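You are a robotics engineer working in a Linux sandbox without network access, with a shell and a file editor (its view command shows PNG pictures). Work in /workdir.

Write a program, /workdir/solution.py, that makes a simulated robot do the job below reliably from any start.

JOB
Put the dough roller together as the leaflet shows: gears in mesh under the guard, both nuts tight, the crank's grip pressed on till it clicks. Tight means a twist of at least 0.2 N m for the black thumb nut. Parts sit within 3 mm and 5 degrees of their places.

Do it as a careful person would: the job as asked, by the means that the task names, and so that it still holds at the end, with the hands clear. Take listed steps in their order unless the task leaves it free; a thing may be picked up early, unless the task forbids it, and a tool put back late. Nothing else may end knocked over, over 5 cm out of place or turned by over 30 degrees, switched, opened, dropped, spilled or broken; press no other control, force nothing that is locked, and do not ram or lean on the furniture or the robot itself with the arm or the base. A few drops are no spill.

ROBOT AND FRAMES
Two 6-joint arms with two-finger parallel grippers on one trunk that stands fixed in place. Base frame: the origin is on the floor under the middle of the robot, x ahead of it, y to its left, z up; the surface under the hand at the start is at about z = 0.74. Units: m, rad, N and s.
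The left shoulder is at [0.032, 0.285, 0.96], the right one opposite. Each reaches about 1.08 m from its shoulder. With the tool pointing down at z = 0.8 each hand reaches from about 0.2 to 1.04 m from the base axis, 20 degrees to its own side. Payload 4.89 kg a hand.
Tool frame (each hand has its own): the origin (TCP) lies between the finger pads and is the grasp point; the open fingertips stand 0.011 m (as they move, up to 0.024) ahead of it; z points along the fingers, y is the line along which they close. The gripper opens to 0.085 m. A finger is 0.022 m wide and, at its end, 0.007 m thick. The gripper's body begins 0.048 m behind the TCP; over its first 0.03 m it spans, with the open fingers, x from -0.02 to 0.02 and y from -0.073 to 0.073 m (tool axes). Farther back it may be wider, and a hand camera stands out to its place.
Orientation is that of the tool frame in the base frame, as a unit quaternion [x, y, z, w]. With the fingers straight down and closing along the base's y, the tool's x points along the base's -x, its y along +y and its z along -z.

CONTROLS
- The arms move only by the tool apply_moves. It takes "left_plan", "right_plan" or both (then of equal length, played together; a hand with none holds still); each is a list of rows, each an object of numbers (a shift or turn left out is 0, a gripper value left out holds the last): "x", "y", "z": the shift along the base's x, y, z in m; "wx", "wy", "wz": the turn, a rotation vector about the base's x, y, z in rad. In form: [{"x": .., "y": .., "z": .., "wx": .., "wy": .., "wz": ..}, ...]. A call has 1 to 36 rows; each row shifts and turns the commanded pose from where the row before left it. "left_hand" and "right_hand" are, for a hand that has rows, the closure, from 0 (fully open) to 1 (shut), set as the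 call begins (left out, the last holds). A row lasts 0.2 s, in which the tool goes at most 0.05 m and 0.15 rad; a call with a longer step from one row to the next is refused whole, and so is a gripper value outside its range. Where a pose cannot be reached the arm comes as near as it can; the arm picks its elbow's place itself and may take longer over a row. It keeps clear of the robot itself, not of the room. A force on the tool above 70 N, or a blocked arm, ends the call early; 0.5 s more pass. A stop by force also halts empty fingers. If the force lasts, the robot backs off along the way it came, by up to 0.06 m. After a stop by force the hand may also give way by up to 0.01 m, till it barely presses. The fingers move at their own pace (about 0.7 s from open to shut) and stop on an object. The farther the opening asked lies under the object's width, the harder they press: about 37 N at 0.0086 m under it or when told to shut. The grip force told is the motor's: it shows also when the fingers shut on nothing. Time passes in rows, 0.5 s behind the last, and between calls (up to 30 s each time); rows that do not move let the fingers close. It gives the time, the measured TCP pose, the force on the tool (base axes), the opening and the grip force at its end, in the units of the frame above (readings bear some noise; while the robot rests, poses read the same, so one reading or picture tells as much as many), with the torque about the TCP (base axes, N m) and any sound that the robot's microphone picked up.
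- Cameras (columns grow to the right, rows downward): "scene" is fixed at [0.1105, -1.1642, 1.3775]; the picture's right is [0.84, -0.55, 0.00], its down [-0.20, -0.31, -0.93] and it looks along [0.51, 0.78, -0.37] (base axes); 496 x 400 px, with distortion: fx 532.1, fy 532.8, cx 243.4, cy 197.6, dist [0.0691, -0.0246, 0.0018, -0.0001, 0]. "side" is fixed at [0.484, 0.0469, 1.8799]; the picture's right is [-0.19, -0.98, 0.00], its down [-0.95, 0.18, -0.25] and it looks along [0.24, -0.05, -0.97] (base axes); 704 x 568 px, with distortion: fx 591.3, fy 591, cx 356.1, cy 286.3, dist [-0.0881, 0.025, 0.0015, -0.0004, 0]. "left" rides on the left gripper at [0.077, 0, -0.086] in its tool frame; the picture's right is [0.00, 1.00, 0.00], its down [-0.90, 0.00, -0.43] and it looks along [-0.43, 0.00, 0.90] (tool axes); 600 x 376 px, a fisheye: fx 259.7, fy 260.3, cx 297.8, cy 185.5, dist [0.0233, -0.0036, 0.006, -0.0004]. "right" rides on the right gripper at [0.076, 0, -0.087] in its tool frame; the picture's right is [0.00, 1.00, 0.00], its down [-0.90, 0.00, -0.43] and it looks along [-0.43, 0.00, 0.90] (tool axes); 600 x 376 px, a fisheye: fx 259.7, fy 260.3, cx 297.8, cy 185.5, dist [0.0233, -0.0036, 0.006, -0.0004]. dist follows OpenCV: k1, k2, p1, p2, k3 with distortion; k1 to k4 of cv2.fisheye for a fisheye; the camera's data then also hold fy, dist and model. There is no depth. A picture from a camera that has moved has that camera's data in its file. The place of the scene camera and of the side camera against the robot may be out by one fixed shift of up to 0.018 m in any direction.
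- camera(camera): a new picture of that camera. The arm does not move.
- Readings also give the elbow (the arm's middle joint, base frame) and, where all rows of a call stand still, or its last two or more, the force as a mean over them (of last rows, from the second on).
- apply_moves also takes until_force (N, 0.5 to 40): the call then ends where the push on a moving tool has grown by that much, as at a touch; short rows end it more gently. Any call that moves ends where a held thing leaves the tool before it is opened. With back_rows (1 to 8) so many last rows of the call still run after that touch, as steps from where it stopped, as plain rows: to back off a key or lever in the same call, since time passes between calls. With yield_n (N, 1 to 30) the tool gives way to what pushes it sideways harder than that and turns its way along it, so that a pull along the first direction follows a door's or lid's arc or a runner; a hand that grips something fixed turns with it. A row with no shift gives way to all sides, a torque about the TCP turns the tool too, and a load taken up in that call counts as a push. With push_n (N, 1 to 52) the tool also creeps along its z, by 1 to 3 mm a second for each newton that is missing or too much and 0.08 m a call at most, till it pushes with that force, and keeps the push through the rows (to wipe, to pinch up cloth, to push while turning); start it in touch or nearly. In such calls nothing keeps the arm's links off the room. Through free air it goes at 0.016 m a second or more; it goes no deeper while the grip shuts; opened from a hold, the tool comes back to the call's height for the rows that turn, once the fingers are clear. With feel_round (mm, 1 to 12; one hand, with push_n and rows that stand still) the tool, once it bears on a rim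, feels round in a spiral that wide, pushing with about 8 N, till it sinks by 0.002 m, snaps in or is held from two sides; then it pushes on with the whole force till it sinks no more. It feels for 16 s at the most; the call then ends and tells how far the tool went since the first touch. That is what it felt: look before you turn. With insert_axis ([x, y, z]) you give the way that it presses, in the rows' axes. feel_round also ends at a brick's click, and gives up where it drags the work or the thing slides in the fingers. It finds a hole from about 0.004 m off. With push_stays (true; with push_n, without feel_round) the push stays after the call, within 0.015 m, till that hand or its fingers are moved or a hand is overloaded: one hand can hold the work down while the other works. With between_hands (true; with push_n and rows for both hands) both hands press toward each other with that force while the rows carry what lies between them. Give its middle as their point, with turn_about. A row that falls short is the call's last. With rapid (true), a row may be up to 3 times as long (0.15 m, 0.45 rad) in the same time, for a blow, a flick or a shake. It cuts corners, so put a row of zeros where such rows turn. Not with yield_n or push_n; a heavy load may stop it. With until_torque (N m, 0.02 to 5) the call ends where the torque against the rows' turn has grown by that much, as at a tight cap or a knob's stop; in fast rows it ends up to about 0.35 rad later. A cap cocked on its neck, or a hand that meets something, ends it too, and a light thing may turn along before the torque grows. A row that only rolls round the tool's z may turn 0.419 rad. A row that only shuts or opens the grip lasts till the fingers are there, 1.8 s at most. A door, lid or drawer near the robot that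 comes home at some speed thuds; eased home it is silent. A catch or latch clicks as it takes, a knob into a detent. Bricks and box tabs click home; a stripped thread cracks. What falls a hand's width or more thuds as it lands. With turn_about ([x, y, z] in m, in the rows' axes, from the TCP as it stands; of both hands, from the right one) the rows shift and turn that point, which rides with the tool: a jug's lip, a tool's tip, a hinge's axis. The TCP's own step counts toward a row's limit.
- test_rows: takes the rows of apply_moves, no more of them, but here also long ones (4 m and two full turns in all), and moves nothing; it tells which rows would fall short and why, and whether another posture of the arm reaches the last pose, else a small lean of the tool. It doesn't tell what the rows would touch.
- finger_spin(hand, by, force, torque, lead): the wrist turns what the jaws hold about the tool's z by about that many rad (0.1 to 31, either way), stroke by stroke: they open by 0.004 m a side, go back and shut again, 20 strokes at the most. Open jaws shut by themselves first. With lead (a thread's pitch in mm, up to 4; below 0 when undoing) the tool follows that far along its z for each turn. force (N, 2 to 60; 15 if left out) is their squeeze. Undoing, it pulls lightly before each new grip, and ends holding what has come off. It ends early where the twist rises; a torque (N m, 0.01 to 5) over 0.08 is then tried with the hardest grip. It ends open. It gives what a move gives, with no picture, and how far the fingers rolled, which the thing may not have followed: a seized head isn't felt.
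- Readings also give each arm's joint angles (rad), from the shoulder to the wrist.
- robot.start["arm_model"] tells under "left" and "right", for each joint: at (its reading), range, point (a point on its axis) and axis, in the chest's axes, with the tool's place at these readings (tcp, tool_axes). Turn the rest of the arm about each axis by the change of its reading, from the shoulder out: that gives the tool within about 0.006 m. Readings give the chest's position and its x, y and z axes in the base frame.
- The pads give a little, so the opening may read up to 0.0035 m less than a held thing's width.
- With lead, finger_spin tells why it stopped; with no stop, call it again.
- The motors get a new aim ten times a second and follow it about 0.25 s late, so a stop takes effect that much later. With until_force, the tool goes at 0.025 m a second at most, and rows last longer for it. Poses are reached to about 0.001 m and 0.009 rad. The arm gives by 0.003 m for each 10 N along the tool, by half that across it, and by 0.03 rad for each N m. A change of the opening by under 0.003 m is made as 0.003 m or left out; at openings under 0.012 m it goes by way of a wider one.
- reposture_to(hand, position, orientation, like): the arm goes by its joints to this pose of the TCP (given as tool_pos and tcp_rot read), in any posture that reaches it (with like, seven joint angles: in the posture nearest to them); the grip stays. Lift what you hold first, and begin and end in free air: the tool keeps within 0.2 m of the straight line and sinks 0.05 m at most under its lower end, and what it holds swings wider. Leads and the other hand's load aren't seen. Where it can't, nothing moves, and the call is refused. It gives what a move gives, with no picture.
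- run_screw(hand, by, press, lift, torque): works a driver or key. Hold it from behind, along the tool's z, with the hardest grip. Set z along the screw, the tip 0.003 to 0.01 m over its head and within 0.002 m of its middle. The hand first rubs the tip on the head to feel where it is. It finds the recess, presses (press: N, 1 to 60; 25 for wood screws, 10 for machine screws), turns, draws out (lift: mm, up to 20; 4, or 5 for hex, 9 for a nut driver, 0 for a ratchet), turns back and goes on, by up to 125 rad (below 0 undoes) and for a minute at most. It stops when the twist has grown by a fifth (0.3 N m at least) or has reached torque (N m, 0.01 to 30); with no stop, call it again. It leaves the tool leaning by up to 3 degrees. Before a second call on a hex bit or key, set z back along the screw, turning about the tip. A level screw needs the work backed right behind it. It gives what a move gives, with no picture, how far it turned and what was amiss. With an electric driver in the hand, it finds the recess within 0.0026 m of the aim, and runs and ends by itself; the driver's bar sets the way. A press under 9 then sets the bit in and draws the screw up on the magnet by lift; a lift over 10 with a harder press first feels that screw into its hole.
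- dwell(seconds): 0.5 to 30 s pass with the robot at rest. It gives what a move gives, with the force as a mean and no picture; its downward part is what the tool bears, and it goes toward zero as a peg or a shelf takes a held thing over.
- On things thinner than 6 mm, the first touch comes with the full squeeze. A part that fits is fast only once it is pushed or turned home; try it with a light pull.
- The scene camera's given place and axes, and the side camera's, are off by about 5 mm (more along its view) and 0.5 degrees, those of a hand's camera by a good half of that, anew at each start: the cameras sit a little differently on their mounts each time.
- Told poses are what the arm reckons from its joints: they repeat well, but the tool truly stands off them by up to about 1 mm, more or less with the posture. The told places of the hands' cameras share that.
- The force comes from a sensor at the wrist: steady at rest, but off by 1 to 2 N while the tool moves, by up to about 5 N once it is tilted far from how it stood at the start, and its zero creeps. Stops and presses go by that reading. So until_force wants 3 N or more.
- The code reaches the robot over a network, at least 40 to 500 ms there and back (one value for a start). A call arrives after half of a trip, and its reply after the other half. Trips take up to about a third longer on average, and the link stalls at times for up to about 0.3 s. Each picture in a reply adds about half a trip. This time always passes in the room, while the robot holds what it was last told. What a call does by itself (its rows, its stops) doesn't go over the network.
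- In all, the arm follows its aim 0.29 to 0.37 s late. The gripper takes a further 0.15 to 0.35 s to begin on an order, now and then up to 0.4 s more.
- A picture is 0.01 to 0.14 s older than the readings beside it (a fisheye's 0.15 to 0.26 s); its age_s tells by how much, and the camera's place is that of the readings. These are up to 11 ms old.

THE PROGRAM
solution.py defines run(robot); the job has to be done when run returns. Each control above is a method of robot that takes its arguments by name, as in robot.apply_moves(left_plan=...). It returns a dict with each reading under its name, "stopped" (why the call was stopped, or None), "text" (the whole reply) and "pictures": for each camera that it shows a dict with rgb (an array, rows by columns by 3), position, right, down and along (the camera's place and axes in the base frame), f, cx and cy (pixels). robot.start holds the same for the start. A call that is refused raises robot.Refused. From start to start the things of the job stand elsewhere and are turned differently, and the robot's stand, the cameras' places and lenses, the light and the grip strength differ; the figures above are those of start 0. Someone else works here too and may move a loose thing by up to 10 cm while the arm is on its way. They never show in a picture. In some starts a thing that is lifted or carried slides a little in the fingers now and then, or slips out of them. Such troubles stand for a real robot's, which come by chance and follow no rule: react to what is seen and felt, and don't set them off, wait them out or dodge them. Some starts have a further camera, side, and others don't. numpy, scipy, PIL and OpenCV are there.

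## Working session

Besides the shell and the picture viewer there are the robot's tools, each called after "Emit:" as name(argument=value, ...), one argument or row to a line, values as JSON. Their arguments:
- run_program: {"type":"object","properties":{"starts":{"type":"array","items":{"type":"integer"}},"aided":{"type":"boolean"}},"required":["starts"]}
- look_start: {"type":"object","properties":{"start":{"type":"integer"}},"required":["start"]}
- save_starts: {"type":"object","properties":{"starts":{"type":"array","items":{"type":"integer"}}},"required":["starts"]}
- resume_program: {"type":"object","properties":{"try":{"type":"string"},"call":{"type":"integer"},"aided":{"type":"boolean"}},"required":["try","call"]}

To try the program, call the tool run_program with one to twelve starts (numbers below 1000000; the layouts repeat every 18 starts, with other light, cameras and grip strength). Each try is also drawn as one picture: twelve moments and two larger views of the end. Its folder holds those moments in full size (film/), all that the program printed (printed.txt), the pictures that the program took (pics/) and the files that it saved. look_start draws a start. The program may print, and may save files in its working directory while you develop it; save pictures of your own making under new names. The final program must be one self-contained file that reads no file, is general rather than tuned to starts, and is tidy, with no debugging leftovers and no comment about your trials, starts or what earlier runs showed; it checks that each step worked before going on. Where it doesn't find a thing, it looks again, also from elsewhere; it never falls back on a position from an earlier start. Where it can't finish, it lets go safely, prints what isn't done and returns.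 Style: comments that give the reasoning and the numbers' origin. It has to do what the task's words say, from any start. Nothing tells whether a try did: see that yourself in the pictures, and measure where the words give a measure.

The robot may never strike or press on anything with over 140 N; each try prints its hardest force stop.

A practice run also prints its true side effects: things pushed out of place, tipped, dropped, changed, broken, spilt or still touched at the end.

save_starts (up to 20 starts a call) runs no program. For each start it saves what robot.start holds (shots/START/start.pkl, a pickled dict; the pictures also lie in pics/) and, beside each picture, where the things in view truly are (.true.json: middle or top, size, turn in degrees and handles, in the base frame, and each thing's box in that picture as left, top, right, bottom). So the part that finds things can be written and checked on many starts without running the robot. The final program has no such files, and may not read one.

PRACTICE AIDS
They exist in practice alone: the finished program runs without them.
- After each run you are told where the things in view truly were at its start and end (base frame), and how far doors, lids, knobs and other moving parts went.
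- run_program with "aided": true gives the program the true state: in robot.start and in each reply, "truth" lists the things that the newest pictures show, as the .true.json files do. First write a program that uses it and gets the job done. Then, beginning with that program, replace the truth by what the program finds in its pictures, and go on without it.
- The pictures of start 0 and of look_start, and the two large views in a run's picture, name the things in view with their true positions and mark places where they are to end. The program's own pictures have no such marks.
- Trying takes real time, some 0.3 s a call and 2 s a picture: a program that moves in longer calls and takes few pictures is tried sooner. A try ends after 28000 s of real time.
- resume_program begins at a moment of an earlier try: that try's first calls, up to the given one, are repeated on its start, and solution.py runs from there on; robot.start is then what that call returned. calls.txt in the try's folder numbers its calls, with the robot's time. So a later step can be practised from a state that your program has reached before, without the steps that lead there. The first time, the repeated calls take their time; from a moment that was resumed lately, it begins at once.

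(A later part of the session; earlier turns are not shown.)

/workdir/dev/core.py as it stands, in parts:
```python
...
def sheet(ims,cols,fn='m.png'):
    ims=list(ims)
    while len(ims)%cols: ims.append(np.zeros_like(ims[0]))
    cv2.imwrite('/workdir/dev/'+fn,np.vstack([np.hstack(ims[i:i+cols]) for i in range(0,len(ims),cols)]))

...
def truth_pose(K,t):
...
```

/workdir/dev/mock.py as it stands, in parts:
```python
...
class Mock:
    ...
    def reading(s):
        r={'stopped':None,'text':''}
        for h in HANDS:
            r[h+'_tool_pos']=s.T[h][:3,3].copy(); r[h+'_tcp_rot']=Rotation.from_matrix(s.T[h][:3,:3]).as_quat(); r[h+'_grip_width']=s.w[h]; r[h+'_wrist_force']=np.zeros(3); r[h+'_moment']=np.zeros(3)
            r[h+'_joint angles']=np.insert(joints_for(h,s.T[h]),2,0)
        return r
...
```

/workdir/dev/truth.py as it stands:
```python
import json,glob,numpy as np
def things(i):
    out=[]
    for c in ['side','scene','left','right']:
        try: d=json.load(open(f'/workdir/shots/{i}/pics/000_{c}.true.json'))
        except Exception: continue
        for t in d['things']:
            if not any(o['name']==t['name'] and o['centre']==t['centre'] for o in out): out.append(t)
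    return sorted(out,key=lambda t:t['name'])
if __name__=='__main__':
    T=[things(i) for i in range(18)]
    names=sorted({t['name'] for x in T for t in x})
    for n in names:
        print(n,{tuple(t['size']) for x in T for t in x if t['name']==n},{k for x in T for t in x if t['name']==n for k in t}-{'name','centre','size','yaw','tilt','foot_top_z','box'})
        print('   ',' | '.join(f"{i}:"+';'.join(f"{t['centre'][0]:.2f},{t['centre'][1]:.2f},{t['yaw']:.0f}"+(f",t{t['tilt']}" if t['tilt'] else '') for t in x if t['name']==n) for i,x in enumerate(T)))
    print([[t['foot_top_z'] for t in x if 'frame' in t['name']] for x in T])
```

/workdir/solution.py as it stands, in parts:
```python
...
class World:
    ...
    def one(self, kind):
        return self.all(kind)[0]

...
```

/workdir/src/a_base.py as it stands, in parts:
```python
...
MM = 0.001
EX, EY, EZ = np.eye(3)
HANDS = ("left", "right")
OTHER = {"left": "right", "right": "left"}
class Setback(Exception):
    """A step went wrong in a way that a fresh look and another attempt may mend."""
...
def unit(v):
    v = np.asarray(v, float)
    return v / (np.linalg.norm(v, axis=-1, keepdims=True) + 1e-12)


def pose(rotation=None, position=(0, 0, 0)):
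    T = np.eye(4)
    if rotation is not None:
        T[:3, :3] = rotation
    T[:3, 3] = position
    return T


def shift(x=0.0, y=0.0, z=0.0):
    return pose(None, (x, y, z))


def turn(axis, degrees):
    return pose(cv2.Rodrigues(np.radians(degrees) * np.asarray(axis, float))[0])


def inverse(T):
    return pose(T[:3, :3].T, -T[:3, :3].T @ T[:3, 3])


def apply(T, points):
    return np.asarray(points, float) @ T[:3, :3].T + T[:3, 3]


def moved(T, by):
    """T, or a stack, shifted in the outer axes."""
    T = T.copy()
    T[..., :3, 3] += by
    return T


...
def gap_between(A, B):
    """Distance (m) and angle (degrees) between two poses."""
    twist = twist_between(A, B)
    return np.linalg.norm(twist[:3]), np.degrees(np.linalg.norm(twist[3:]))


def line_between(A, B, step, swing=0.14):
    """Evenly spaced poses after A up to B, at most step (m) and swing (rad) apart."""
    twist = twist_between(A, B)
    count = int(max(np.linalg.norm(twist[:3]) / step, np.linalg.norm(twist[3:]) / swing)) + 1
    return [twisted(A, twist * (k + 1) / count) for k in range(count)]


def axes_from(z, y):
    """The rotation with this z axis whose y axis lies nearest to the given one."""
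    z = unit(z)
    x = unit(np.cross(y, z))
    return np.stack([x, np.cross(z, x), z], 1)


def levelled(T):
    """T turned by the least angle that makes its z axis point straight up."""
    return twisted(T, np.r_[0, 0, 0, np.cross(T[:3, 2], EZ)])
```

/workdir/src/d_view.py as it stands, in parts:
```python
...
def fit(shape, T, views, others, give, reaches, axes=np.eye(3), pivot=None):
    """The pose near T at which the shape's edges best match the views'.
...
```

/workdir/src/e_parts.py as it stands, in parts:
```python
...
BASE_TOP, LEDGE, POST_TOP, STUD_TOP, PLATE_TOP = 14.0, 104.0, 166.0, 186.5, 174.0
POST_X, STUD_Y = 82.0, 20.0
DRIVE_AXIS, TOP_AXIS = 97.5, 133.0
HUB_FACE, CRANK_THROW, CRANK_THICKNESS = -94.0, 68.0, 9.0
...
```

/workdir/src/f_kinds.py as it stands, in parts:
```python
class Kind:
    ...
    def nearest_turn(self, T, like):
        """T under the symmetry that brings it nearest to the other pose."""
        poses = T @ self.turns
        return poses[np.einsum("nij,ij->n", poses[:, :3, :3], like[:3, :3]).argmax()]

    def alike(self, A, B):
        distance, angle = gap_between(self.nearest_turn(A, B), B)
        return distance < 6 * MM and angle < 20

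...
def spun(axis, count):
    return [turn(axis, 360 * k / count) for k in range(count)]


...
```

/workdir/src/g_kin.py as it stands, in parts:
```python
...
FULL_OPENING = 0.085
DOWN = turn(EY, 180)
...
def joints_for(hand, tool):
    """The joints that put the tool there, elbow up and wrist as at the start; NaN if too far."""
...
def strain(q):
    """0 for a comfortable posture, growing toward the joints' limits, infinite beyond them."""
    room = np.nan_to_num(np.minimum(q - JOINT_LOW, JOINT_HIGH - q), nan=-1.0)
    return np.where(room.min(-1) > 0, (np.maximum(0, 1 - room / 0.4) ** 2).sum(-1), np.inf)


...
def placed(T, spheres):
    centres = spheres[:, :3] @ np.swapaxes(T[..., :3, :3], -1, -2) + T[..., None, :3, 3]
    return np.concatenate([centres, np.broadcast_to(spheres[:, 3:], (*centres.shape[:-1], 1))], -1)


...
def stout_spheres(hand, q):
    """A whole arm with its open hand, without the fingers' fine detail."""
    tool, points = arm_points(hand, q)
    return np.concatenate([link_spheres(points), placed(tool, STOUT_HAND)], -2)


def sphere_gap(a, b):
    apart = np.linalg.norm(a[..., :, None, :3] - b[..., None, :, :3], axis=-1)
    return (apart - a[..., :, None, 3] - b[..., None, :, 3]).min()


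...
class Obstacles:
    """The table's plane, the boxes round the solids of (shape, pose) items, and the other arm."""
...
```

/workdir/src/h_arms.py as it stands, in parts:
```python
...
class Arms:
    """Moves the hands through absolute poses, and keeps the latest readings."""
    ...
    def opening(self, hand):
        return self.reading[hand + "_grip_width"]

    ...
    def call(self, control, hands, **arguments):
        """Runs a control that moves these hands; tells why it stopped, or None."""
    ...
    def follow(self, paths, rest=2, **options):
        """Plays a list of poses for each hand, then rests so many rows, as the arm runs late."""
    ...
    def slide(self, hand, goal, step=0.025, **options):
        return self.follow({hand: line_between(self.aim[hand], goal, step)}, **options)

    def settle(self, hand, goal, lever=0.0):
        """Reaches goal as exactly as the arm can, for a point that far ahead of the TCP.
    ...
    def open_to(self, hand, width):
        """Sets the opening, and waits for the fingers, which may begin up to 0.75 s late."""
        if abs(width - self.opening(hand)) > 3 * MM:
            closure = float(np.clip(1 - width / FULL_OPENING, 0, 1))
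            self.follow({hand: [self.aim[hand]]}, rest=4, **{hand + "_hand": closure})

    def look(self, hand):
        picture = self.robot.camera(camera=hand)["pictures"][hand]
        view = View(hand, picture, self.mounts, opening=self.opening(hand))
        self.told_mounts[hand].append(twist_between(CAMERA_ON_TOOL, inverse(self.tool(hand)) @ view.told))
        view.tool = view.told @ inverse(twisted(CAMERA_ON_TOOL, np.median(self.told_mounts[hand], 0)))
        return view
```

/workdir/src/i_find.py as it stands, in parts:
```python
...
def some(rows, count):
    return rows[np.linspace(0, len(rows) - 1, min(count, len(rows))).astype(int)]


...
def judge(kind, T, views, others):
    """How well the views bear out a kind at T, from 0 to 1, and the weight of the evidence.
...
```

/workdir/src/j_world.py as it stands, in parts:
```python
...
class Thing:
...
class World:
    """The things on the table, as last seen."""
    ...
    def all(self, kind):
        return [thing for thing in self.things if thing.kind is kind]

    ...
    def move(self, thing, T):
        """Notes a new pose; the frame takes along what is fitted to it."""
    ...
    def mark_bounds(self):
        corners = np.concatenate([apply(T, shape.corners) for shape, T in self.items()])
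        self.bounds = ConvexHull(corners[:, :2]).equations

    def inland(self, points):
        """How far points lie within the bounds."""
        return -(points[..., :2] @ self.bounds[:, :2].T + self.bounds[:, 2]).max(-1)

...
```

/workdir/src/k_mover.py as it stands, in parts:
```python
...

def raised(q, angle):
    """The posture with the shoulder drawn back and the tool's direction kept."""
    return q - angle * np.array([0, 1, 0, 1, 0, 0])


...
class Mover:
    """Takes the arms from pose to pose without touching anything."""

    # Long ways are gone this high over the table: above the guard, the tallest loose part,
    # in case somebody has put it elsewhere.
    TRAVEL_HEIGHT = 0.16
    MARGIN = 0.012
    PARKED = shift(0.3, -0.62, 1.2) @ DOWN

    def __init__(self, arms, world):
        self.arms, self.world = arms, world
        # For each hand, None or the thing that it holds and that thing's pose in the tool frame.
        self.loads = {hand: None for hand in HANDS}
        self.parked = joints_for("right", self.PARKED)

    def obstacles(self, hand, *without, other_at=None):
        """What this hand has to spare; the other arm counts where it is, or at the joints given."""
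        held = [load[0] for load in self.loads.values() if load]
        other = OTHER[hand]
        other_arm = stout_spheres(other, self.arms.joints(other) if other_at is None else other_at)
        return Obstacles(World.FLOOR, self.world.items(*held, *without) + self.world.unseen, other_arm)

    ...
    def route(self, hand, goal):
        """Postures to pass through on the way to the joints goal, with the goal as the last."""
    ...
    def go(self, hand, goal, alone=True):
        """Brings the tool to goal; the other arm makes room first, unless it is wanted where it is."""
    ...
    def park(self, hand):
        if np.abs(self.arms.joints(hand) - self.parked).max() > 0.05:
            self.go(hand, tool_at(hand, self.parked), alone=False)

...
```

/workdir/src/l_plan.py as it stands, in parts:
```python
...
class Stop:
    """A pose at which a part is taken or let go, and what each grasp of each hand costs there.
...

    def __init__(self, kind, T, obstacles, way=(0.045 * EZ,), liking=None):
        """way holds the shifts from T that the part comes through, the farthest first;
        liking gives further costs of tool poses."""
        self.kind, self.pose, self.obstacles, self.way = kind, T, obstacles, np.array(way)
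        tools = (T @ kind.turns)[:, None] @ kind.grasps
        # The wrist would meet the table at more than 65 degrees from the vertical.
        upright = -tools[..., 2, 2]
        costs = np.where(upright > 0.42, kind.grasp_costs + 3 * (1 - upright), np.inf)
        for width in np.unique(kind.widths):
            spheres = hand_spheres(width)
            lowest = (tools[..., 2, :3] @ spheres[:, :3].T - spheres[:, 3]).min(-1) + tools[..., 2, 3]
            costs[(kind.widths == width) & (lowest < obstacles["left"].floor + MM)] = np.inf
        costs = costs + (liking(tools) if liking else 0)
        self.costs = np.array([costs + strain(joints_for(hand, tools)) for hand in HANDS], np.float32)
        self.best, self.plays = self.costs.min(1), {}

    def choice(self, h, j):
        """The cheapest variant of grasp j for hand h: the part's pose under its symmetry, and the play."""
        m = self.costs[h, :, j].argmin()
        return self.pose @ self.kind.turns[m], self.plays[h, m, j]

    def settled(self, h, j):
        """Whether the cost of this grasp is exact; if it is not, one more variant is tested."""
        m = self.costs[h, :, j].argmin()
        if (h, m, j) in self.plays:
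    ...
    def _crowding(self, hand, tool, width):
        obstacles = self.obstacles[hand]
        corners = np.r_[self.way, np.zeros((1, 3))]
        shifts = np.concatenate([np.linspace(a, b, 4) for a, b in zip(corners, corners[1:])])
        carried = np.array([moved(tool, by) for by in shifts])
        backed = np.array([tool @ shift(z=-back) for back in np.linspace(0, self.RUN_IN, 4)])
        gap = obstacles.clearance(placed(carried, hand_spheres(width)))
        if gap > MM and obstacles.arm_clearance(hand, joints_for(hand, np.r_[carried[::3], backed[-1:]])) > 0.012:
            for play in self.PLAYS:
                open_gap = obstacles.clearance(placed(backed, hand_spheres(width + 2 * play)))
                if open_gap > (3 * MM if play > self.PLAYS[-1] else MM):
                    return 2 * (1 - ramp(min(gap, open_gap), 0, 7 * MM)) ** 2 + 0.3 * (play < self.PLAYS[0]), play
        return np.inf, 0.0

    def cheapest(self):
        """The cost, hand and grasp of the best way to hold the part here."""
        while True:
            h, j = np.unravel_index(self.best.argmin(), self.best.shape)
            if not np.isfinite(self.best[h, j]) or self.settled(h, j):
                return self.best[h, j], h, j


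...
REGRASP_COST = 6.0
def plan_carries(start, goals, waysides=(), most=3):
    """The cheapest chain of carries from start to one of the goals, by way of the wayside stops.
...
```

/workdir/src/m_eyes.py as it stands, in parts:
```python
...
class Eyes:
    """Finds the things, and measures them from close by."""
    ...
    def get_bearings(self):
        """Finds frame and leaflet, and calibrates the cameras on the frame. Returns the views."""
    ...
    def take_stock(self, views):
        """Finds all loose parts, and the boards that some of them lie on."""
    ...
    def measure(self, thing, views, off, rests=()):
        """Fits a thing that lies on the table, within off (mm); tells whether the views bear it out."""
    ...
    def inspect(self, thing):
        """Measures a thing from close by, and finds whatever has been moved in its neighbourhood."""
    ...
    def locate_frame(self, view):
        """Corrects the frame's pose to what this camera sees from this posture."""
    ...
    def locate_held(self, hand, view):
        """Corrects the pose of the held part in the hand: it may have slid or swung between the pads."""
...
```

```bash
cd /workdir; python3 - <<'EOF'
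p='src/l_plan.py';s=open(p).read()
a=s.index("    def __init__(self, kind, T, obstacles");b=s.index("        tools = (T @ kind.turns)")
s=s[:a]+'''    def __init__(self, kind, T, items, way=(0.045 * EZ,), liking=None, partners=None):
        """way holds the shifts from T that the part comes through, the farthest first. liking gives
        further costs of tool poses. partners holds the hands that may serve, each with the other
        arm's joints meanwhile; if left out, either may, and the other arm is parked."""
        self.kind, self.pose, self.items, self.way = kind, T, items, np.reshape(way, (-1, 3))
        self.partners = dict.fromkeys(HANDS, PARKED) if partners is None else partners
'''+s[b:]
s=s.replace('obstacles["left"].floor','World.FLOOR')
s=s.replace('''        self.costs = np.array([costs + strain(joints_for(hand, tools)) for hand in HANDS], np.float32)
        self.best, self.plays = self.costs.min(1), {}
''','''        self.costs = np.array([costs + (strain(joints_for(hand, tools)) if hand in self.partners else np.inf)
                               for hand in HANDS], np.float32)
        self.best, self.plays = self.costs.min(1), {}

    @functools.cached_property
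    def obstacles(self):
        return {hand: Obstacles(World.FLOOR, self.items, stout_spheres(OTHER[hand], joints))
                for hand, joints in self.partners.items()}
''')
s=s.replace('''        return self.pose @ self.kind.turns[m], self.plays[h, m, j]
''','''        return self.pose @ self.kind.turns[m], self.plays[h, m, j]

    def joints(self, h, j):
        return joints_for(HANDS[h], self.choice(h, j)[0] @ self.kind.grasps[j])
''')
s=s.replace('''        shifts = np.concatenate([np.linspace(a, b, 4) for a, b in zip(corners, corners[1:])])
''','''        shifts = np.concatenate([np.linspace(a, b, 3, endpoint=False) for a, b in zip(corners, corners[1:])]
                                + [corners[-1:]])
''')
open(p,'w').write(s)
p='src/k_mover.py';s=open(p).read()
s=s.replace('''    PARKED = shift(0.3, -0.62, 1.2) @ DOWN
''','')
s=s.replace('''        self.parked = joints_for("right", self.PARKED)
''','')
s=s.replace("self.parked","PARKED")
s=s.replace('''def raised(q, angle):''','''# An idle arm waits folded at its own side, out of the other one's way.
PARKED = joints_for("right", shift(0.3, -0.62, 1.2) @ DOWN)


def raised(q, angle):''')
open(p,'w').write(s)
EOF
cat > src/n_hands.py <<'EOF'


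# ---------------------------------------------------------------------------------------------
# Taking parts and setting them down
# ---------------------------------------------------------------------------------------------

class Handler:
    """Takes parts, sets them down on free spots, and turns them over there where that is needed."""

    # The lightest touch that the wrist's sensor tells from its own error in motion.
    TOUCH = 5.0

    def __init__(self, arms, world, mover, eyes):
        self.arms, self.world, self.mover, self.eyes = arms, world, mover, eyes
        # For each hand, the number of the grasp that it last took.
        self.grasps = {}

    def guarded(self, hand, goal, step=0.005, force=TOUCH + 2):
        """A straight move that expects to meet nothing."""
        stopped = self.arms.slide(hand, goal, step, until_force=force)
        if stopped:
            raise Setback(stopped)

    def free_stops(self, thing, rests, keep_out=()):
        """Stops for a thing on the few best free spots of the table, turned every way."""
        world, kind = self.world, thing.kind
        items = world.items(thing)
        x, y = np.meshgrid(*(np.arange(low, high, 0.02) for low, high in zip(*world.AREA)))
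        spots = np.c_[x.ravel(), y.ravel(), np.full(x.size, world.FLOOR)]
        spots = spots[world.inland(spots) > 0.6 * kind.shape.radius]
        room = np.min([shape.distance(apply(inverse(T), spots + height * EZ))
                       for shape, T in [*items, *keep_out] for height in (0.004, 0.025)], 0)
        room -= np.linalg.norm(np.ptp(apply(rests[0], kind.shape.corners), axis=0)[:2]) / 2
        # Good spots leave room for a leaning hand, and lie where both arms reach with ease.
        tools = moved(np.tile(DOWN, (len(spots), 1, 1)), spots + 0.05 * EZ)
        reach = sum(np.minimum(strain(joints_for(hand, tools)), 1.5) for hand in HANDS)
        costs = np.where(room > 0.012, reach - 40 * np.minimum(room, 0.09)
                         + 3 * np.linalg.norm(spots[:, :2] - (0.55, 0), axis=1), np.inf)
        stops = []
        for _ in range(4):
            spot = spots[costs.argmin()]
            if np.isfinite(costs.min()):
                for rest in rests:
                    poses = []
                    for T in (shift(*spot) @ S @ rest for S in spun(EZ, 12)):
                        poses += [] if any(kind.alike(T, other) for other in poses) else [T]
                    stops += [Stop(kind, T, items) for T in poses]
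            costs[np.linalg.norm(spots - spot, axis=1) < 0.12] = np.inf
        return stops

    def plan(self, thing, start, goals):
        """The first carry of the best chain from start to one of the goals, or None."""
        cost, chain = plan_carries(start, goals)
        if cost > 1.5 * REGRASP_COST:
            cost, chain = plan_carries(start, goals, self.free_stops(thing, thing.kind.rests))
        return chain[0] if chain else None

    def grab(self, hand, thing, grasp, width, play, alone=True):
        """Closes the hand on a thing, after a last look at it from just before."""
        arms, back = self.arms, shift(z=-Stop.RUN_IN)
        if alone:
            self.mover.park(OTHER[hand])
        arms.open_to(hand, min(width + 2 * play, FULL_OPENING))
        self.mover.go(hand, thing.pose @ grasp @ back, alone)
        view = arms.look(hand)
        if thing is self.world.frame or thing.seat is not None:
            self.eyes.locate_frame(view)
        elif not self.eyes.measure(thing, [view], 3):
            raise Setback(f"the {thing.kind.name} is not where it was")
        tool = thing.pose @ grasp
        try:
            self.guarded(hand, tool @ back)
            self.guarded(hand, tool)
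            arms.open_to(hand, 0)
            # The pads give, so the opening may read up to 3.5 mm under the width.
            if not -4.5 * MM < arms.opening(hand) - width < 2 * MM:
                raise Setback(f"the hand has not got the {thing.kind.name}")
        except Setback:
            self.withdraw(hand, width + 2 * play)
            raise

    def withdraw(self, hand, opening):
        """Opens the hand and draws it back along its fingers."""
        self.mover.loads[hand] = None
        self.arms.open_to(hand, min(opening, FULL_OPENING))
        self.arms.slide(hand, self.arms.aim[hand] @ shift(z=-Stop.RUN_IN), 0.012)

    def take(self, thing, start, h, j):
        hand, kind = HANDS[h], thing.kind
        thing.pose, play = start.choice(h, j)
        self.grab(hand, thing, kind.grasps[j], kind.widths[j], play)
        self.mover.loads[hand], self.grasps[hand] = (thing, inverse(kind.grasps[j])), j
        thing.fallen, tool = False, self.arms.aim[hand]
        for by in start.way[::-1]:
            # The heaviest part weighs 5 N, and that counts as a push.
            self.guarded(hand, moved(tool, by), force=20)

    def release(self, hand, play):
        thing, in_hand = self.mover.loads[hand]
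        thing.pose = self.arms.tool(hand) @ in_hand
        self.withdraw(hand, thing.kind.widths[self.grasps[hand]] + 2 * play)

    def set_down(self, hand, stop):
        thing, in_hand = self.mover.loads[hand]
        T, play = stop.choice(HANDS.index(hand), self.grasps[hand])
        self.mover.go(hand, moved(T, stop.way[0]) @ inverse(in_hand))
        with contextlib.suppress(Setback):
            self.eyes.locate_held(hand, self.arms.look(hand))
        tool = T @ inverse(self.mover.loads[hand][1])
        self.guarded(hand, moved(tool, stop.way[0]))
        self.arms.slide(hand, moved(tool, -0.004 * EZ), 0.0025, until_force=self.TOUCH)
        if not self.holds(hand):
            raise Setback(f"the {thing.kind.name} has slipped")
        self.release(hand, play)
        thing.pose = T

    def set_aside(self, thing, keep_out):
        """Puts a part that is in the way on a free spot."""
        self.eyes.inspect(thing)
        start = Stop(thing.kind, thing.pose, self.world.items(thing))
        _, chain = plan_carries(start, self.free_stops(thing, thing.kind.rests, keep_out) or [start])
        if not chain or chain[0][1] is start:
            raise Setback(f"the {thing.kind.name} cannot be put out of the way")
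        _, stop, h, j = chain[0]
        self.take(thing, start, h, j)
        self.set_down(HANDS[h], stop)
        self.eyes.inspect(thing)

    def holds(self, hand):
        thing, _ = self.mover.loads[hand]
        slipped = "left the tool" in str(self.arms.reading["stopped"])
        return not slipped and self.arms.opening(hand) > thing.kind.widths[self.grasps[hand]] - 4.5 * MM

    def empty_hands(self):
        """After a setback: notes what has fallen, and sets down what is still held."""
        for hand in HANDS:
            if self.mover.loads[hand] and self.holds(hand):
                thing, h, j = self.mover.loads[hand][0], HANDS.index(hand), self.grasps[hand]
                stops = self.free_stops(thing, thing.kind.rests)
                for stop in sorted(stops, key=lambda stop: stop.best[h, j]):
                    while np.isfinite(stop.best[h, j]) and not stop.settled(h, j):
                        pass
                    if np.isfinite(stop.best[h, j]):
                        with contextlib.suppress(Setback):
                            self.set_down(hand, stop)
                        break
            if self.mover.loads[hand] and not self.holds(hand):
                thing, in_hand = self.mover.loads[hand]
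                x, y, _ = apply(self.arms.tool(hand) @ in_hand, thing.kind.shape.middle)
                thing.pose, thing.fallen = shift(x, y, World.FLOOR) @ thing.kind.rests[0], True
                self.mover.loads[hand] = None
            if self.mover.loads[hand]:
                raise Setback(f"the {self.mover.loads[hand][0].kind.name} cannot be set down")
EOF
cat > src/o_places.py <<'EOF'


# ---------------------------------------------------------------------------------------------
# The leaflet's steps
# ---------------------------------------------------------------------------------------------

def at(x, y, z):
    return shift(x * MM, y * MM, z * MM)


class Place:
    """Where a part goes and how it gets there, in the frame's axes."""

    def __init__(self, name, kind, seat, way, watch=(0, 0, 0)):
        """way holds the shifts (mm) from the seat at which the part is lined up by sight; the last is
        some 4 mm short of its first touch. watch is the side from which the camera sees the fit best."""
        self.name, self.kind, self.seat, self.watch = name, kind, seat, np.array(watch)
        self.way = np.array(way) * MM
        self.thing = None

    def liking(self, frame, tools):
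        return 0.5 * (1 - tools[..., :3, 0] @ frame[:3, :3] @ self.watch)

    def stop(self, frame, items, partners=None):
        return Stop(self.kind, frame @ self.seat, items, self.way @ frame[:3, :3].T,
                    functools.partial(self.liking, frame), partners)


class NutPlace(Place):
    def liking(self, frame, tools):
        """The wrist spins a nut about the tool's own axis, so that has to be the stud's."""
        return np.where(tools[..., 2, 2] < -0.999, 0.0, np.inf)


class GripPlace(Place):
    """Pressing the grip on can take more force than the assembly's friction on the table bears,
    so one hand presses while the other holds the top plate."""

    def __init__(self, name, kind, seat, way, plate):
        super().__init__(name, kind, seat, way)
        self.plate = plate

    def steadying(self, frame, items, hand, joints):
        """The stop for the other hand's hold, while this one presses from these joints."""
        items = [item for item in items if item[0] is not self.plate.kind.shape]
        return Stop(self.plate.kind, frame @ self.plate.seat, items, (), partners={OTHER[hand]: joints})

    def stop(self, frame, items, partners=None):
        partners = {}
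        for hand in HANDS:
            alone = super().stop(frame, items, {hand: PARKED})
            cost, h, j = alone.cheapest()
            if np.isfinite(cost):
                hold = self.steadying(frame, items, hand, alone.joints(h, j))
                cost, h, j = hold.cheapest()
                if np.isfinite(cost):
                    partners[hand] = hold.joints(h, j)
        return super().stop(frame, items, partners)


# The crank hangs straight down with its socket toward the frame; the grip's bore faces the crank.
CRANK_ON_DRIVE = at(HUB_FACE, 0, 0) @ pose(axes_from(-EX, -EY))
GRIP_ON_CRANK = at(CRANK_THROW, 0, CRANK_THICKNESS)
# Half of the 30 degrees from tooth to tooth: a gap of the top gear faces a tooth of the lower one.
HALF_PITCH = 15


def leaflet_places(kinds):
    """The leaflet's steps 2 to 11 in their order. The ways follow from the measured sizes."""
    def above(*heights):
        return [(0, 0, height) for height in heights]

    ends = ((1, "gears' end"), (-1, "crank's end"))
    drive, crank = at(0, 0, DRIVE_AXIS), at(0, 0, DRIVE_AXIS) @ CRANK_ON_DRIVE
    plate = Place("top plate", kinds.plate, at(0, 0, POST_TOP), above(50, 24.5))
    return [
        Place("drive roller", kinds.drive, drive, above(115, 17), watch=EX),
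        *(Place(f"bronze block at the {end}", kinds.bronze, at(s * POST_X, 0, LEDGE), above(95, 66)) for s, end in ends),
        Place("top roller", kinds.top, at(0, 0, TOP_AXIS) @ turn(EX, HALF_PITCH), above(80, 28), watch=EX),
        *(Place(f"keeper at the {end}", kinds.keeper, at(s * POST_X, 0, 139.5), above(60, 30.5)) for s, end in ends),
        # The guard comes in sideways over its socket, round the gears.
        Place("guard", kinds.guard, at(107.5, 0, BASE_TOP), [(40, 0, 26), (0, 0, 19)], watch=EX),
        plate,
        *(NutPlace(f"thumb nut at the {end}", kinds.nut, at(s * POST_X, -s * STUD_Y, PLATE_TOP), above(42, 16.5))
          for s, end in ends),
        *(Place("dough table", kinds.table, at(0, s * 60, BASE_TOP), [(0, s * 25, 40), (0, 0, 19)], watch=s * EY)
          for s in (1, -1)),
        Place("crank", kinds.crank, crank, [(-50, 0, 0), (-24, 0, 0)]),
        GripPlace("crank's grip", kinds.grip, crank @ GRIP_ON_CRANK, [(-55, 0, 0), (-35, 0, 0)], plate),
    ]
EOF
cat > src/p_site.py <<'EOF'


# ---------------------------------------------------------------------------------------------
# A good site for the frame
# ---------------------------------------------------------------------------------------------

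class Siting:
    """The nuts need an upright tool and the crank a leaning one from beyond the frame's end. Where
    the arms cannot do that as the frame stands, they first lift it to a site where they can."""

    # Costs, in the units of a grasp's awkwardness: of moving the frame, and of clearing a part away.
    MOVE_COST, CLEARING_COST = 6.0, 4.0
    # The frame is lifted as little as will do: off the table, over the boards, or over the small parts.
    LIFTS = 0.01, 0.04, 0.062
    # Tool poses (x and z in mm, lean in degrees) that stand for the work on nuts, guard, crank and grip.
    KEY_POSES = (-82, 200, 0), (107, 190, 0), (-115, 105, 45), (-150, 45, 25)

    def __init__(self, handler, places):
        self.handler, self.places = handler, places
        self.arms, self.world, self.mover, self.eyes = handler.arms, handler.world, handler.mover, handler.eyes

    def _gaps(self, sites, thing, above=0.0):
        """For each site, the level gap from the frame's base to those parts of a thing that are so high."""
        points = apply(thing.pose, some(np.r_[thing.kind.shape.edges[:, :3], thing.kind.shape.corners], 200))
        points = points[points[:, 2] > World.FLOOR + above, :2].astype(np.float32)
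        middle, half = self.world.frame.kind.shape.boxes[0]
        centres, axes = (sites[:, :2, :3] @ middle + sites[:, :2, 3]).astype(np.float32), sites[:, :2, :2]
        beyond = np.abs((points - centres[:, None]) @ axes.astype(np.float32)) - half[:2].astype(np.float32)
        return np.linalg.norm(np.maximum(beyond, 0), axis=-1).min(1, initial=1.0)

    def _candidates(self):
        """Sites that lie on the table and off all fixtures, with the likeliest first."""
        world, frame = self.world, self.world.frame
        steps = np.arange(-0.3, 0.301, 0.02)
        x, y, yaw = (a.ravel() for a in np.meshgrid(steps, steps, np.arange(-110, 111, 10)))
        sites = np.tile(frame.pose, (len(x), 1, 1))
        sites[:, :3, :3] = Rotation.from_rotvec(np.radians(yaw)[:, None] * EZ).as_matrix() @ frame.pose[:3, :3]
        sites[:, :2, 3] += np.c_[x, y]
        costs = 4 * np.hypot(x, y) + np.abs(yaw) / 60
        corners = frame.kind.shape.solids[0].corners
        keep = world.inland(placed(sites, np.c_[corners[:16], np.zeros(16)])).min(1) > 0
        for thing in world.things:
            if thing is not frame:
                sites, costs = sites[keep], costs[keep]
                gaps = self._gaps(sites, thing)
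                movable = thing in world.loose and thing.kind not in (world.kinds.drive, world.kinds.top, world.kinds.plate)
                keep = movable | (gaps > 0.015)
                costs += self.CLEARING_COST * (gaps < 0.02)
        sites, costs = sites[keep], costs[keep]
        for x, z, lean in self.KEY_POSES:
            tools = sites[:, None] @ (at(x, 0, z) @ turn(EY, 180 - lean) @ np.array(spun(EZ, 2)))
            better, worse = np.sort([strain(joints_for(hand, tools)).min(1) for hand in HANDS], 0)
            costs += 3 * better + np.minimum(worse, 1.5)
        order = np.argsort(costs)
        return sites[order[np.isfinite(costs[order])]]

    def _work_cost(self, site, starts):
        """The cost of all steps with the frame at a site; infinite if one of them cannot be done."""
        items = self.world.items(self.world.frame, *self.world.loose) + [(self.world.frame.kind.shape, site)]
        seated = [(place.kind.shape, site @ place.seat) for place in self.places]
        total = 0.0
        # The last steps are the likeliest to be out of reach.
        for k, place in list(enumerate(self.places))[::-1]:
            stop = place.stop(site, items + seated[:k])
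            cost = stop.cheapest()[0]
            if not np.isfinite(cost):
                return np.inf
            direct = np.mean([min(plan_carries(start, [stop])[0], cost + REGRASP_COST)
                              for start in starts if start.kind is place.kind])
            total += (cost + direct) / 2
        return total

    def _path(self, site, lift):
        here = self.world.frame.pose
        return [here, moved(here, lift * EZ), *line_between(moved(here, lift * EZ), moved(site, lift * EZ), 0.012, 0.06)]

    def _holds(self, path):
        """The best grasps of the two free prongs with which both arms can follow the path, or None."""
        frame = self.world.frame
        kind, poses = frame.kind, some(np.array(path), 8)
        tools = poses[:, None] @ kind.grasps
        joints = {hand: joints_for(hand, tools) for hand in HANDS}
        left, right = (strain(joints[hand]).max(0) + 3 * (1 + tools[0, :, 2, 2]) for hand in HANDS)
        costs = np.where(np.outer(kind.grasps[:, 0, 3], kind.grasps[:, 0, 3]) < 0, left[:, None] + right, np.inf)
        obstacles = Obstacles(World.FLOOR, self.world.items(frame))
        for pair in zip(*np.unravel_index(np.argsort(costs, axis=None), costs.shape)):
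            if not np.isfinite(costs[pair]):
                break
            arms = [stout_spheres(hand, joints[hand][:, j]) for hand, j in zip(HANDS, pair)]
            if sphere_gap(*arms) > Obstacles.ARM_GAP and min(map(obstacles.clearance, arms)) > 0.015:
                return pair
        return None

    def _route(self, site):
        """The cheapest way to a site: its cost, its poses, and the parts to be cleared away first."""
        world, routes = self.world, []
        for lift in self.LIFTS:
            path = np.array(self._path(site, lift))
            hit = [thing for thing in world.things if thing is not world.frame and (
                self._gaps(path[2:], thing, lift - 0.008).min() < min(0.012, self._gaps(path[:1], thing)[0] - MM)
                or self._gaps(site[None], thing)[0] < (0.02 if thing in world.loose else 0.01))]
            if all(thing in world.loose for thing in hit):
                routes.append((self.CLEARING_COST * len(hit) + 40 * lift + 0.05 * len(path), list(path), hit))
        return min(routes, key=lambda route: route[0], default=(np.inf, None, None))

    def choose(self):
        """The best site, or None if the frame is best left where it is."""
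        starts = [Stop(thing.kind, thing.pose, self.world.items(thing)) for thing in self.world.loose]
        best, lowest = None, self._work_cost(self.world.frame.pose, starts)
        tried, weighed = [], 0
        for site in self._candidates():
            if weighed == 8 or len(tried) == 150:
                break
            if not any(distance < 0.035 and angle < 15 for distance, angle in (gap_between(site, T) for T in tried)):
                tried.append(site)
                cost, path, _ = self._route(site)
                if np.isfinite(cost) and self._holds(path):
                    cost += self.MOVE_COST + self._work_cost(site, starts)
                    weighed += np.isfinite(cost)
                    if cost < lowest:
                        best, lowest = site, cost
        if not np.isfinite(lowest):
            raise Setback("there is no site for the frame at which all steps are in reach")
        return best

    def arrange(self):
        site, frame = self.choose(), self.world.frame
        if site is None:
            return
        self.eyes.inspect(frame)
        for _ in range(len(self.world.loose)):
            cost, path, hit = self._route(site)
            if not np.isfinite(cost):
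                break
            if not hit:
                return self._carry(path, site)
            self.handler.set_aside(hit[0], [(frame.kind.shape, levelled(pose(T[:3, :3], (*T[:2, 3], World.FLOOR))))
                                            for T in path[1::3] + [site]])
        raise Setback("the way for the frame is not free")

    def _carry(self, path, site):
        """Lifts the frame by its two free prongs, one in each hand, and sets it down at the site."""
        arms, frame, pair = self.arms, self.world.frame, self._holds(path)
        if not pair:
            raise Setback("the hands cannot carry the frame")
        width, play, holding = frame.kind.widths[0], Stop.PLAYS[0], []
        try:
            for hand, j in zip(HANDS, pair):
                self.handler.grab(hand, frame, frame.kind.grasps[j], width, play, alone=not holding)
                holding.append(hand)
            grasps = {hand: inverse(path[0]) @ arms.aim[hand] for hand in HANDS}
            # The arms give under the weight by some millimetres, so the first of the lift is slow.
            poses = line_between(path[0], path[1], 0.005) + path[2:]
            arms.follow({hand: [T @ grasps[hand] for T in poses] for hand in HANDS})
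            # Whether or not it got there, it is lowered until the table bears it.
            height = max((arms.aim[hand] @ inverse(grasps[hand]))[2, 3] for hand in HANDS) - World.FLOOR
            arms.follow({hand: [moved(arms.aim[hand], -down * EZ) for down in np.linspace(0, height, 16)[1:]]
                         for hand in HANDS}, until_force=25)
            reached = levelled(arms.aim["left"] @ inverse(grasps["left"]))
            self.world.move(frame, pose(reached[:3, :3], (*reached[:2, 3], World.FLOOR)))
        finally:
            for hand in holding:
                arms.open_to(hand, width + 2 * play)
            for hand in holding:
                self.handler.withdraw(hand, width + 2 * play)
        for hand in HANDS[::-1]:
            self.mover.park(hand)
        self.eyes.inspect(frame)
        distance, angle = gap_between(frame.pose, site)
        if distance > 0.012 or angle > 6:
            raise Setback("the frame did not get to its site")
EOF
cat > src/q_job.py <<'EOF'


# ---------------------------------------------------------------------------------------------
# The job
# ---------------------------------------------------------------------------------------------

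class Job:
    ATTEMPTS = 6
    # The push (N) at which a loose fit counts as blocked or as seated.
    SEATING_FORCE = 8.0

    def __init__(self, robot):
        self.arms, self.world = Arms(robot), World()
        self.kinds, self.mover = self.world.kinds, Mover(self.arms, self.world)
        self.eyes = Eyes(self.arms, self.world, self.mover)
        self.handler = Handler(self.arms, self.world, self.mover, self.eyes)
        self.places = leaflet_places(self.kinds)

    def place_of(self, kind):
        return next(place for place in self.places if place.kind is kind)

    def done(self, place):
        return place.thing is not None and place.thing.seat is not None

    def persist(self, step, *arguments):
        for attempt in range(self.ATTEMPTS):
            try:
                return step(*arguments)
            except Setback as setback:
                print("Setback:", str(setback)[:120])
                self.handler.empty_hands()
                if attempt == self.ATTEMPTS - 1:
                    raise

    def prepare(self):
        for hand in HANDS:
            rise = max(0, Eyes.SURVEY_HEIGHT - self.arms.aim[hand][2, 3])
            self.arms.slide(hand, moved(self.arms.aim[hand], rise * EZ), 0.04)
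        self.eyes.take_stock(self.eyes.get_bearings())

    def work(self):
        self.prepare()
        self.persist(Siting(self.handler, self.places).arrange)
        for place in self.places:
            self.persist(self.fill, place)

    def start_of(self, thing, place):
        """The stop at which a part is taken. One that is stuck on its way in comes out the same way."""
        frame, items = self.world.frame.pose, self.world.items(thing)
        off = apply(inverse(frame), thing.middle) - apply(place.seat, thing.kind.shape.middle)
        if np.linalg.norm(np.cross(off, unit(place.way[-1]))) < 0.008 and abs(off @ unit(place.way[-1])) < np.linalg.norm(place.way[-1]):
            return Stop(thing.kind, thing.pose, items, (place.way - off) @ frame[:3, :3].T)
        return Stop(thing.kind, thing.pose, items)

    def fill(self, place):
        """Brings a part to its place, setting it down and taking it anew on the way if need be."""
        world = self.world
        if place.thing is None:
            goal = place.stop(world.frame.pose, world.items())
            place.thing = min((thing for thing in world.loose if thing.kind is place.kind),
                              key=lambda thing: plan_carries(self.start_of(thing, place), [goal])[0])
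        thing = place.thing
        for _ in range(5):
            self.eyes.inspect(thing)
            start, goal = self.start_of(thing, place), place.stop(world.frame.pose, world.items(thing))
            carry = self.handler.plan(thing, start, [goal])
            if carry is None:
                raise Setback(f"no hand can bring the {thing.kind.name} to its place")
            _, stop, h, j = carry
            self.handler.take(thing, start, h, j)
            if stop is goal:
                return self.fit_in(place, HANDS[h], *goal.choice(h, j))
            self.handler.set_down(HANDS[h], stop)
        raise Setback(f"the {thing.kind.name} does not come to lie as it should")

    def fit_in(self, place, hand, target, play):
        """Lines the held part up by sight, puts it home, lets go, and looks whether it sits."""
        # The variant of the seat, under the part's symmetry, that the plan chose.
        variant = inverse(self.world.frame.pose @ place.seat) @ target

        def tool_for(off):
            return self.world.frame.pose @ moved(place.seat, off) @ variant @ inverse(self.mover.loads[hand][1])

        self.mover.go(hand, tool_for(place.way[0]))
        try:
            self.line_up(place, hand, tool_for, place.way[0])
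            self.handler.guarded(hand, tool_for(place.way[1]))
            self.enter(place, hand, tool_for)
        except Setback:
            if self.handler.holds(hand):
                for off in place.way[::-1]:
                    self.arms.slide(hand, tool_for(off), 0.005)
            raise
        self.handler.release(hand, play)
        self.check(place, hand)

    def line_up(self, place, hand, tool_for, off):
        for _ in range(3):
            view = self.arms.look(hand)
            place.thing.pose = view.tool @ self.mover.loads[hand][1]
            self.eyes.locate_frame(view)
            self.eyes.locate_held(hand, view)
            if place.kind is self.kinds.grip:
                crank = self.place_of(self.kinds.crank).thing
                self.eyes.locate_fitted(crank, [view], (0.5, 0.3, 0.3, 3, 1, 1))
                place.seat = crank.seat @ GRIP_ON_CRANK
            corners = apply(self.mover.loads[hand][1], place.kind.shape.corners)
            miss = np.abs(apply(tool_for(off), corners) - apply(view.tool, corners)).max()
            stopped = miss > 0.25 * MM and self.arms.settle(hand, tool_for(off), corners[:, 2].max())
            if stopped:
                raise Setback(stopped)
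            if miss < 2 * MM:
                return

    def enter(self, place, hand, tool_for):
        """Feels the part in from the last point of its way. Where it is blocked, it tries beside."""
        out = unit(place.way[-1])
        u = np.roll(np.abs(out), 1)
        v = np.cross(out, u)
        nut, grip = place.kind is self.kinds.nut, place.kind is self.kinds.grip
        for count, aside in enumerate(0.9 * MM * np.array([0 * u, 0 * u, u, -u, v, -v, u + v, -u - v, u - v, v - u])):
            if count < 2:
                self.line_up(place, hand, tool_for, place.way[-1])
            else:
                self.arms.settle(hand, tool_for(place.way[-1] + aside))
            self.arms.slide(hand, tool_for(aside - 2 * MM * out), 1.5 * MM, until_force=self.SEATING_FORCE)
            if not self.handler.holds(hand):
                raise Setback(f"the {place.kind.name} has slipped")
            short = (self.arms.tool(hand) - tool_for(aside))[:3, 3] @ self.world.frame.pose[:3, :3] @ out
            if nut:
                return self.screw(place, hand, short)
            if grip and short < np.linalg.norm(place.way[-1]) - 0.01:
                return self.press(place, hand, tool_for)
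            if short < 1.8 * MM:
                return
            self.arms.slide(hand, tool_for(place.way[-1] + aside), 0.004)
        raise Setback(f"the {place.kind.name} does not go in")

    def screw(self, place, hand, short):
        for _ in range(6):
            stopped = self.arms.call("finger_spin", [hand], hand=hand, by=31, lead=1.0, torque=0.35)
            if "twist" in self.arms.reading["text"] and stopped:
                return

    def press(self, place, hand, tool_for):
        world, other = self.world, OTHER[hand]
        hold = place.steadying(world.frame.pose, world.items(place.thing), hand, self.arms.joints(hand))
        cost, h, j = hold.cheapest()
        if not np.isfinite(cost):
            raise Setback("the other hand cannot hold the assembly")
        (T, play), plate = hold.choice(h, j), place.plate.thing
        self.handler.grab(other, plate, inverse(plate.pose) @ T @ plate.kind.grasps[j], plate.kind.widths[j], play, alone=False)
        try:
            heard = len(self.arms.sounds)
            self.arms.slide(hand, tool_for(0.015 * EX), 1.2 * MM, until_force=40)
        finally:
            self.handler.withdraw(other, plate.kind.widths[j] + 2 * play)

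    def check(self, place, hand):
        """Looks whether the part sits at its place: first from where the hand is, then from elsewhere."""
        thing, views = place.thing, [self.arms.look(hand)]
        thing.seat = inverse(self.world.frame.pose) @ thing.pose
        self.eyes.locate_frame(views[0])
        quality = self.eyes.locate_fitted(thing, views, (1, 1, 2, 3, 1.5, 1.5))
        distance, angle = gap_between(thing.kind.nearest_turn(thing.seat, place.seat), place.seat)
        if quality < Eyes.DOUBTFUL * thing.kind.clarity or distance > 2.5 * MM or angle > 8:
            thing.seat = None
            raise Setback(f"the {thing.kind.name} does not sit at its place")


def run(robot):
    job = Job(robot)
    try:
        job.work()
    except Setback as setback:
        print("Stopped:", setback)
EOF
cat >> src/m_eyes.py <<'EOF'

    def locate_fitted(self, thing, views, give):
        """Corrects the pose of a fitted part, as far as give allows in the frame's axes; returns the quality."""
        others = self.world.items(thing)
        T = fit(thing.kind.shape, thing.pose, views, others, give, (3, 2, 1, 0.7), self.world.frame.pose[:3, :3])
        self.world.move(thing, T)
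        return judge(thing.kind, T, views, others)[0]
EOF
cat > dev/plan.py <<'EOF'
exec(open('/workdir/dev/mock.py').read())
import time,sys
LEAF={0:(1.08,.23,-4),1:(.93,.23,-5),2:(1.06,.33,-2),3:(.465,-.244,177),4:(1.11,.52,2),5:(.84,.33,0),6:(1.,.4,-1),7:(.88,.425,0),8:(.792,.446,-3),13:(1.12,.19,1)}
def mockjob(s):
    r=Mock(s);J=Job(r);W=J.world;K=J.kinds;W.unseen=[]
    for t in r.start['truth']:
        k,T=truth_pose(K,t)
        if k is K.grip: T=shift(*T[:3,3])@turn(EZ,171)@pose(T[:3,:3]); T=moved(T,np.r_[t['centre'][:2]-apply(T,k.shape.middle)[:2],0])
        if k and k is not K.board: W.things.append(Thing(k,T))
    d,t,p=(W.all(k)[0].pose for k in(K.drive,K.top,K.plate));F=W.frame.pose
    W.things.append(Thing(K.rack,pose(d[:3,:3],(*(d[:2,3]+t[:2,3])/2,.74))))
    b=max((p@S@shift(.045) for S in K.plate.turns),key=lambda T:np.linalg.norm(T[:2,3]-F[:2,3]));W.things.append(Thing(K.board,pose(b[:3,:3],(*b[:2,3],.74))))
    x,y,a=LEAF.get(s,(F[0,3]+.3,F[1,3]+.27,0));W.things.append(Thing(K.leaflet,shift(x,y,.74)@turn(EZ,a)@K.leaflet.first_rest))
    W.mark_bounds()
    for h in HANDS: J.arms.slide(h,moved(J.arms.aim[h],(0,0,max(0,1.12-J.arms.aim[h][2,3]))),.04)
    return r,J
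def yaw(T): return round(np.degrees(np.arctan2(T[1,0],T[0,0])))
def topview(W,extra=()):
    im=np.full((500,700,3),255,np.uint8);P=lambda p:np.c_[350-p[:,1]*450,560-p[:,0]*450].astype(np.int32)
    for sh,T,c in [(t.kind.shape,t.pose,(0,0,0)) for t in W.things]+list(extra):
        for so in sh.solids: cv2.polylines(im,[cv2.convexHull(P(apply(T,so.corners)))],True,c)
    return im
if __name__=='__main__':
  ims=[]
  for s in map(int,sys.argv[1:]):
    t0=time.time();r,J=mockjob(s);W=J.world;S=Siting(J.handler,J.places);F=W.frame.pose
    starts=[Stop(t.kind,t.pose,W.items(t)) for t in W.loose];c0=S._work_cost(F,starts)
    try: site=S.choose()
    except Setback as e: print(s,e);site=None
    if site is None: print(s,F[:2,3],yaw(F),'stay',c0,round(time.time()-t0,1));ims.append(topview(W));continue
    c,path,hit=S._route(site)
    print(s,F[:2,3],yaw(F),round(c0,1),'->',site[:2,3],yaw(site),round(S._work_cost(site,starts),1),'lift',round(path[1][2,3]-.74,3),[t.kind.name for t in hit],round(time.time()-t0,1))
    ims.append(topview(W,[(W.frame.kind.shape,site,(0,0,255))]))
  sheet([cv2.resize(i,(490,350),interpolation=cv2.INTER_AREA) for i in ims],3)
EOF
timeout 500 python3 dev/plan.py 0 1 2 3 4 5
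```

```text
0 [0.78 0.03] -1 inf -> [0.74 0.01] -31 13.5 lift 0.01 [] 8.7
1 [0.65 0.03] 2 stay 12.947516057650315 8.5
2 [0.76 0.03] 94 stay 15.857417705475708 8.0
3 [0.81 0.03] 16 inf -> [0.79 0.03] 76 16.8 lift 0.01 [] 8.9
4 [0.84 0.2 ] 102 stay 17.92778922897845 6.3
5 [0.53 0.05] -1 stay 15.358094609354266 8.6
```

```bash
cd /workdir; timeout 550 python3 dev/plan.py 6 7 8 9 10 11 12 13 14 15 16 17
```

```text
6 [0.74 0.11] -177 inf -> [0.68 0.09] -67 14.2 lift 0.01 [] 8.3
7 [0.6  0.12] 26 stay 12.086582052538159 8.5
8 [0.44 0.08] 180 stay 15.82229759080148 8.7
9 [0.77 0.02] 83 stay 16.43650737312541 7.9
10 [0.73 0.1 ] -163 inf -> [0.71 0.12] -53 14.2 lift 0.01 [] 8.2
11 [0.79 0.01] -94 stay 14.163236063915186 7.3
12 [0.77 0.09] 163 inf -> [0.69 0.05] 63 18.8 lift 0.01 [] 6.9
13 [0.8  0.06] -178 inf -> [0.74 0.08] -118 16.3 lift 0.062 [] 7.7
14 [ 0.76 -0.05] -85 stay 16.161503276797824 7.2
15 [ 0.78 -0.05] -89 stay 15.924901628876917 7.1
16 [ 0.68 -0.06] -93 stay 14.130042023037204 7.9
17 [0.54 0.08] -173 stay 16.83265686315903 8.9
```

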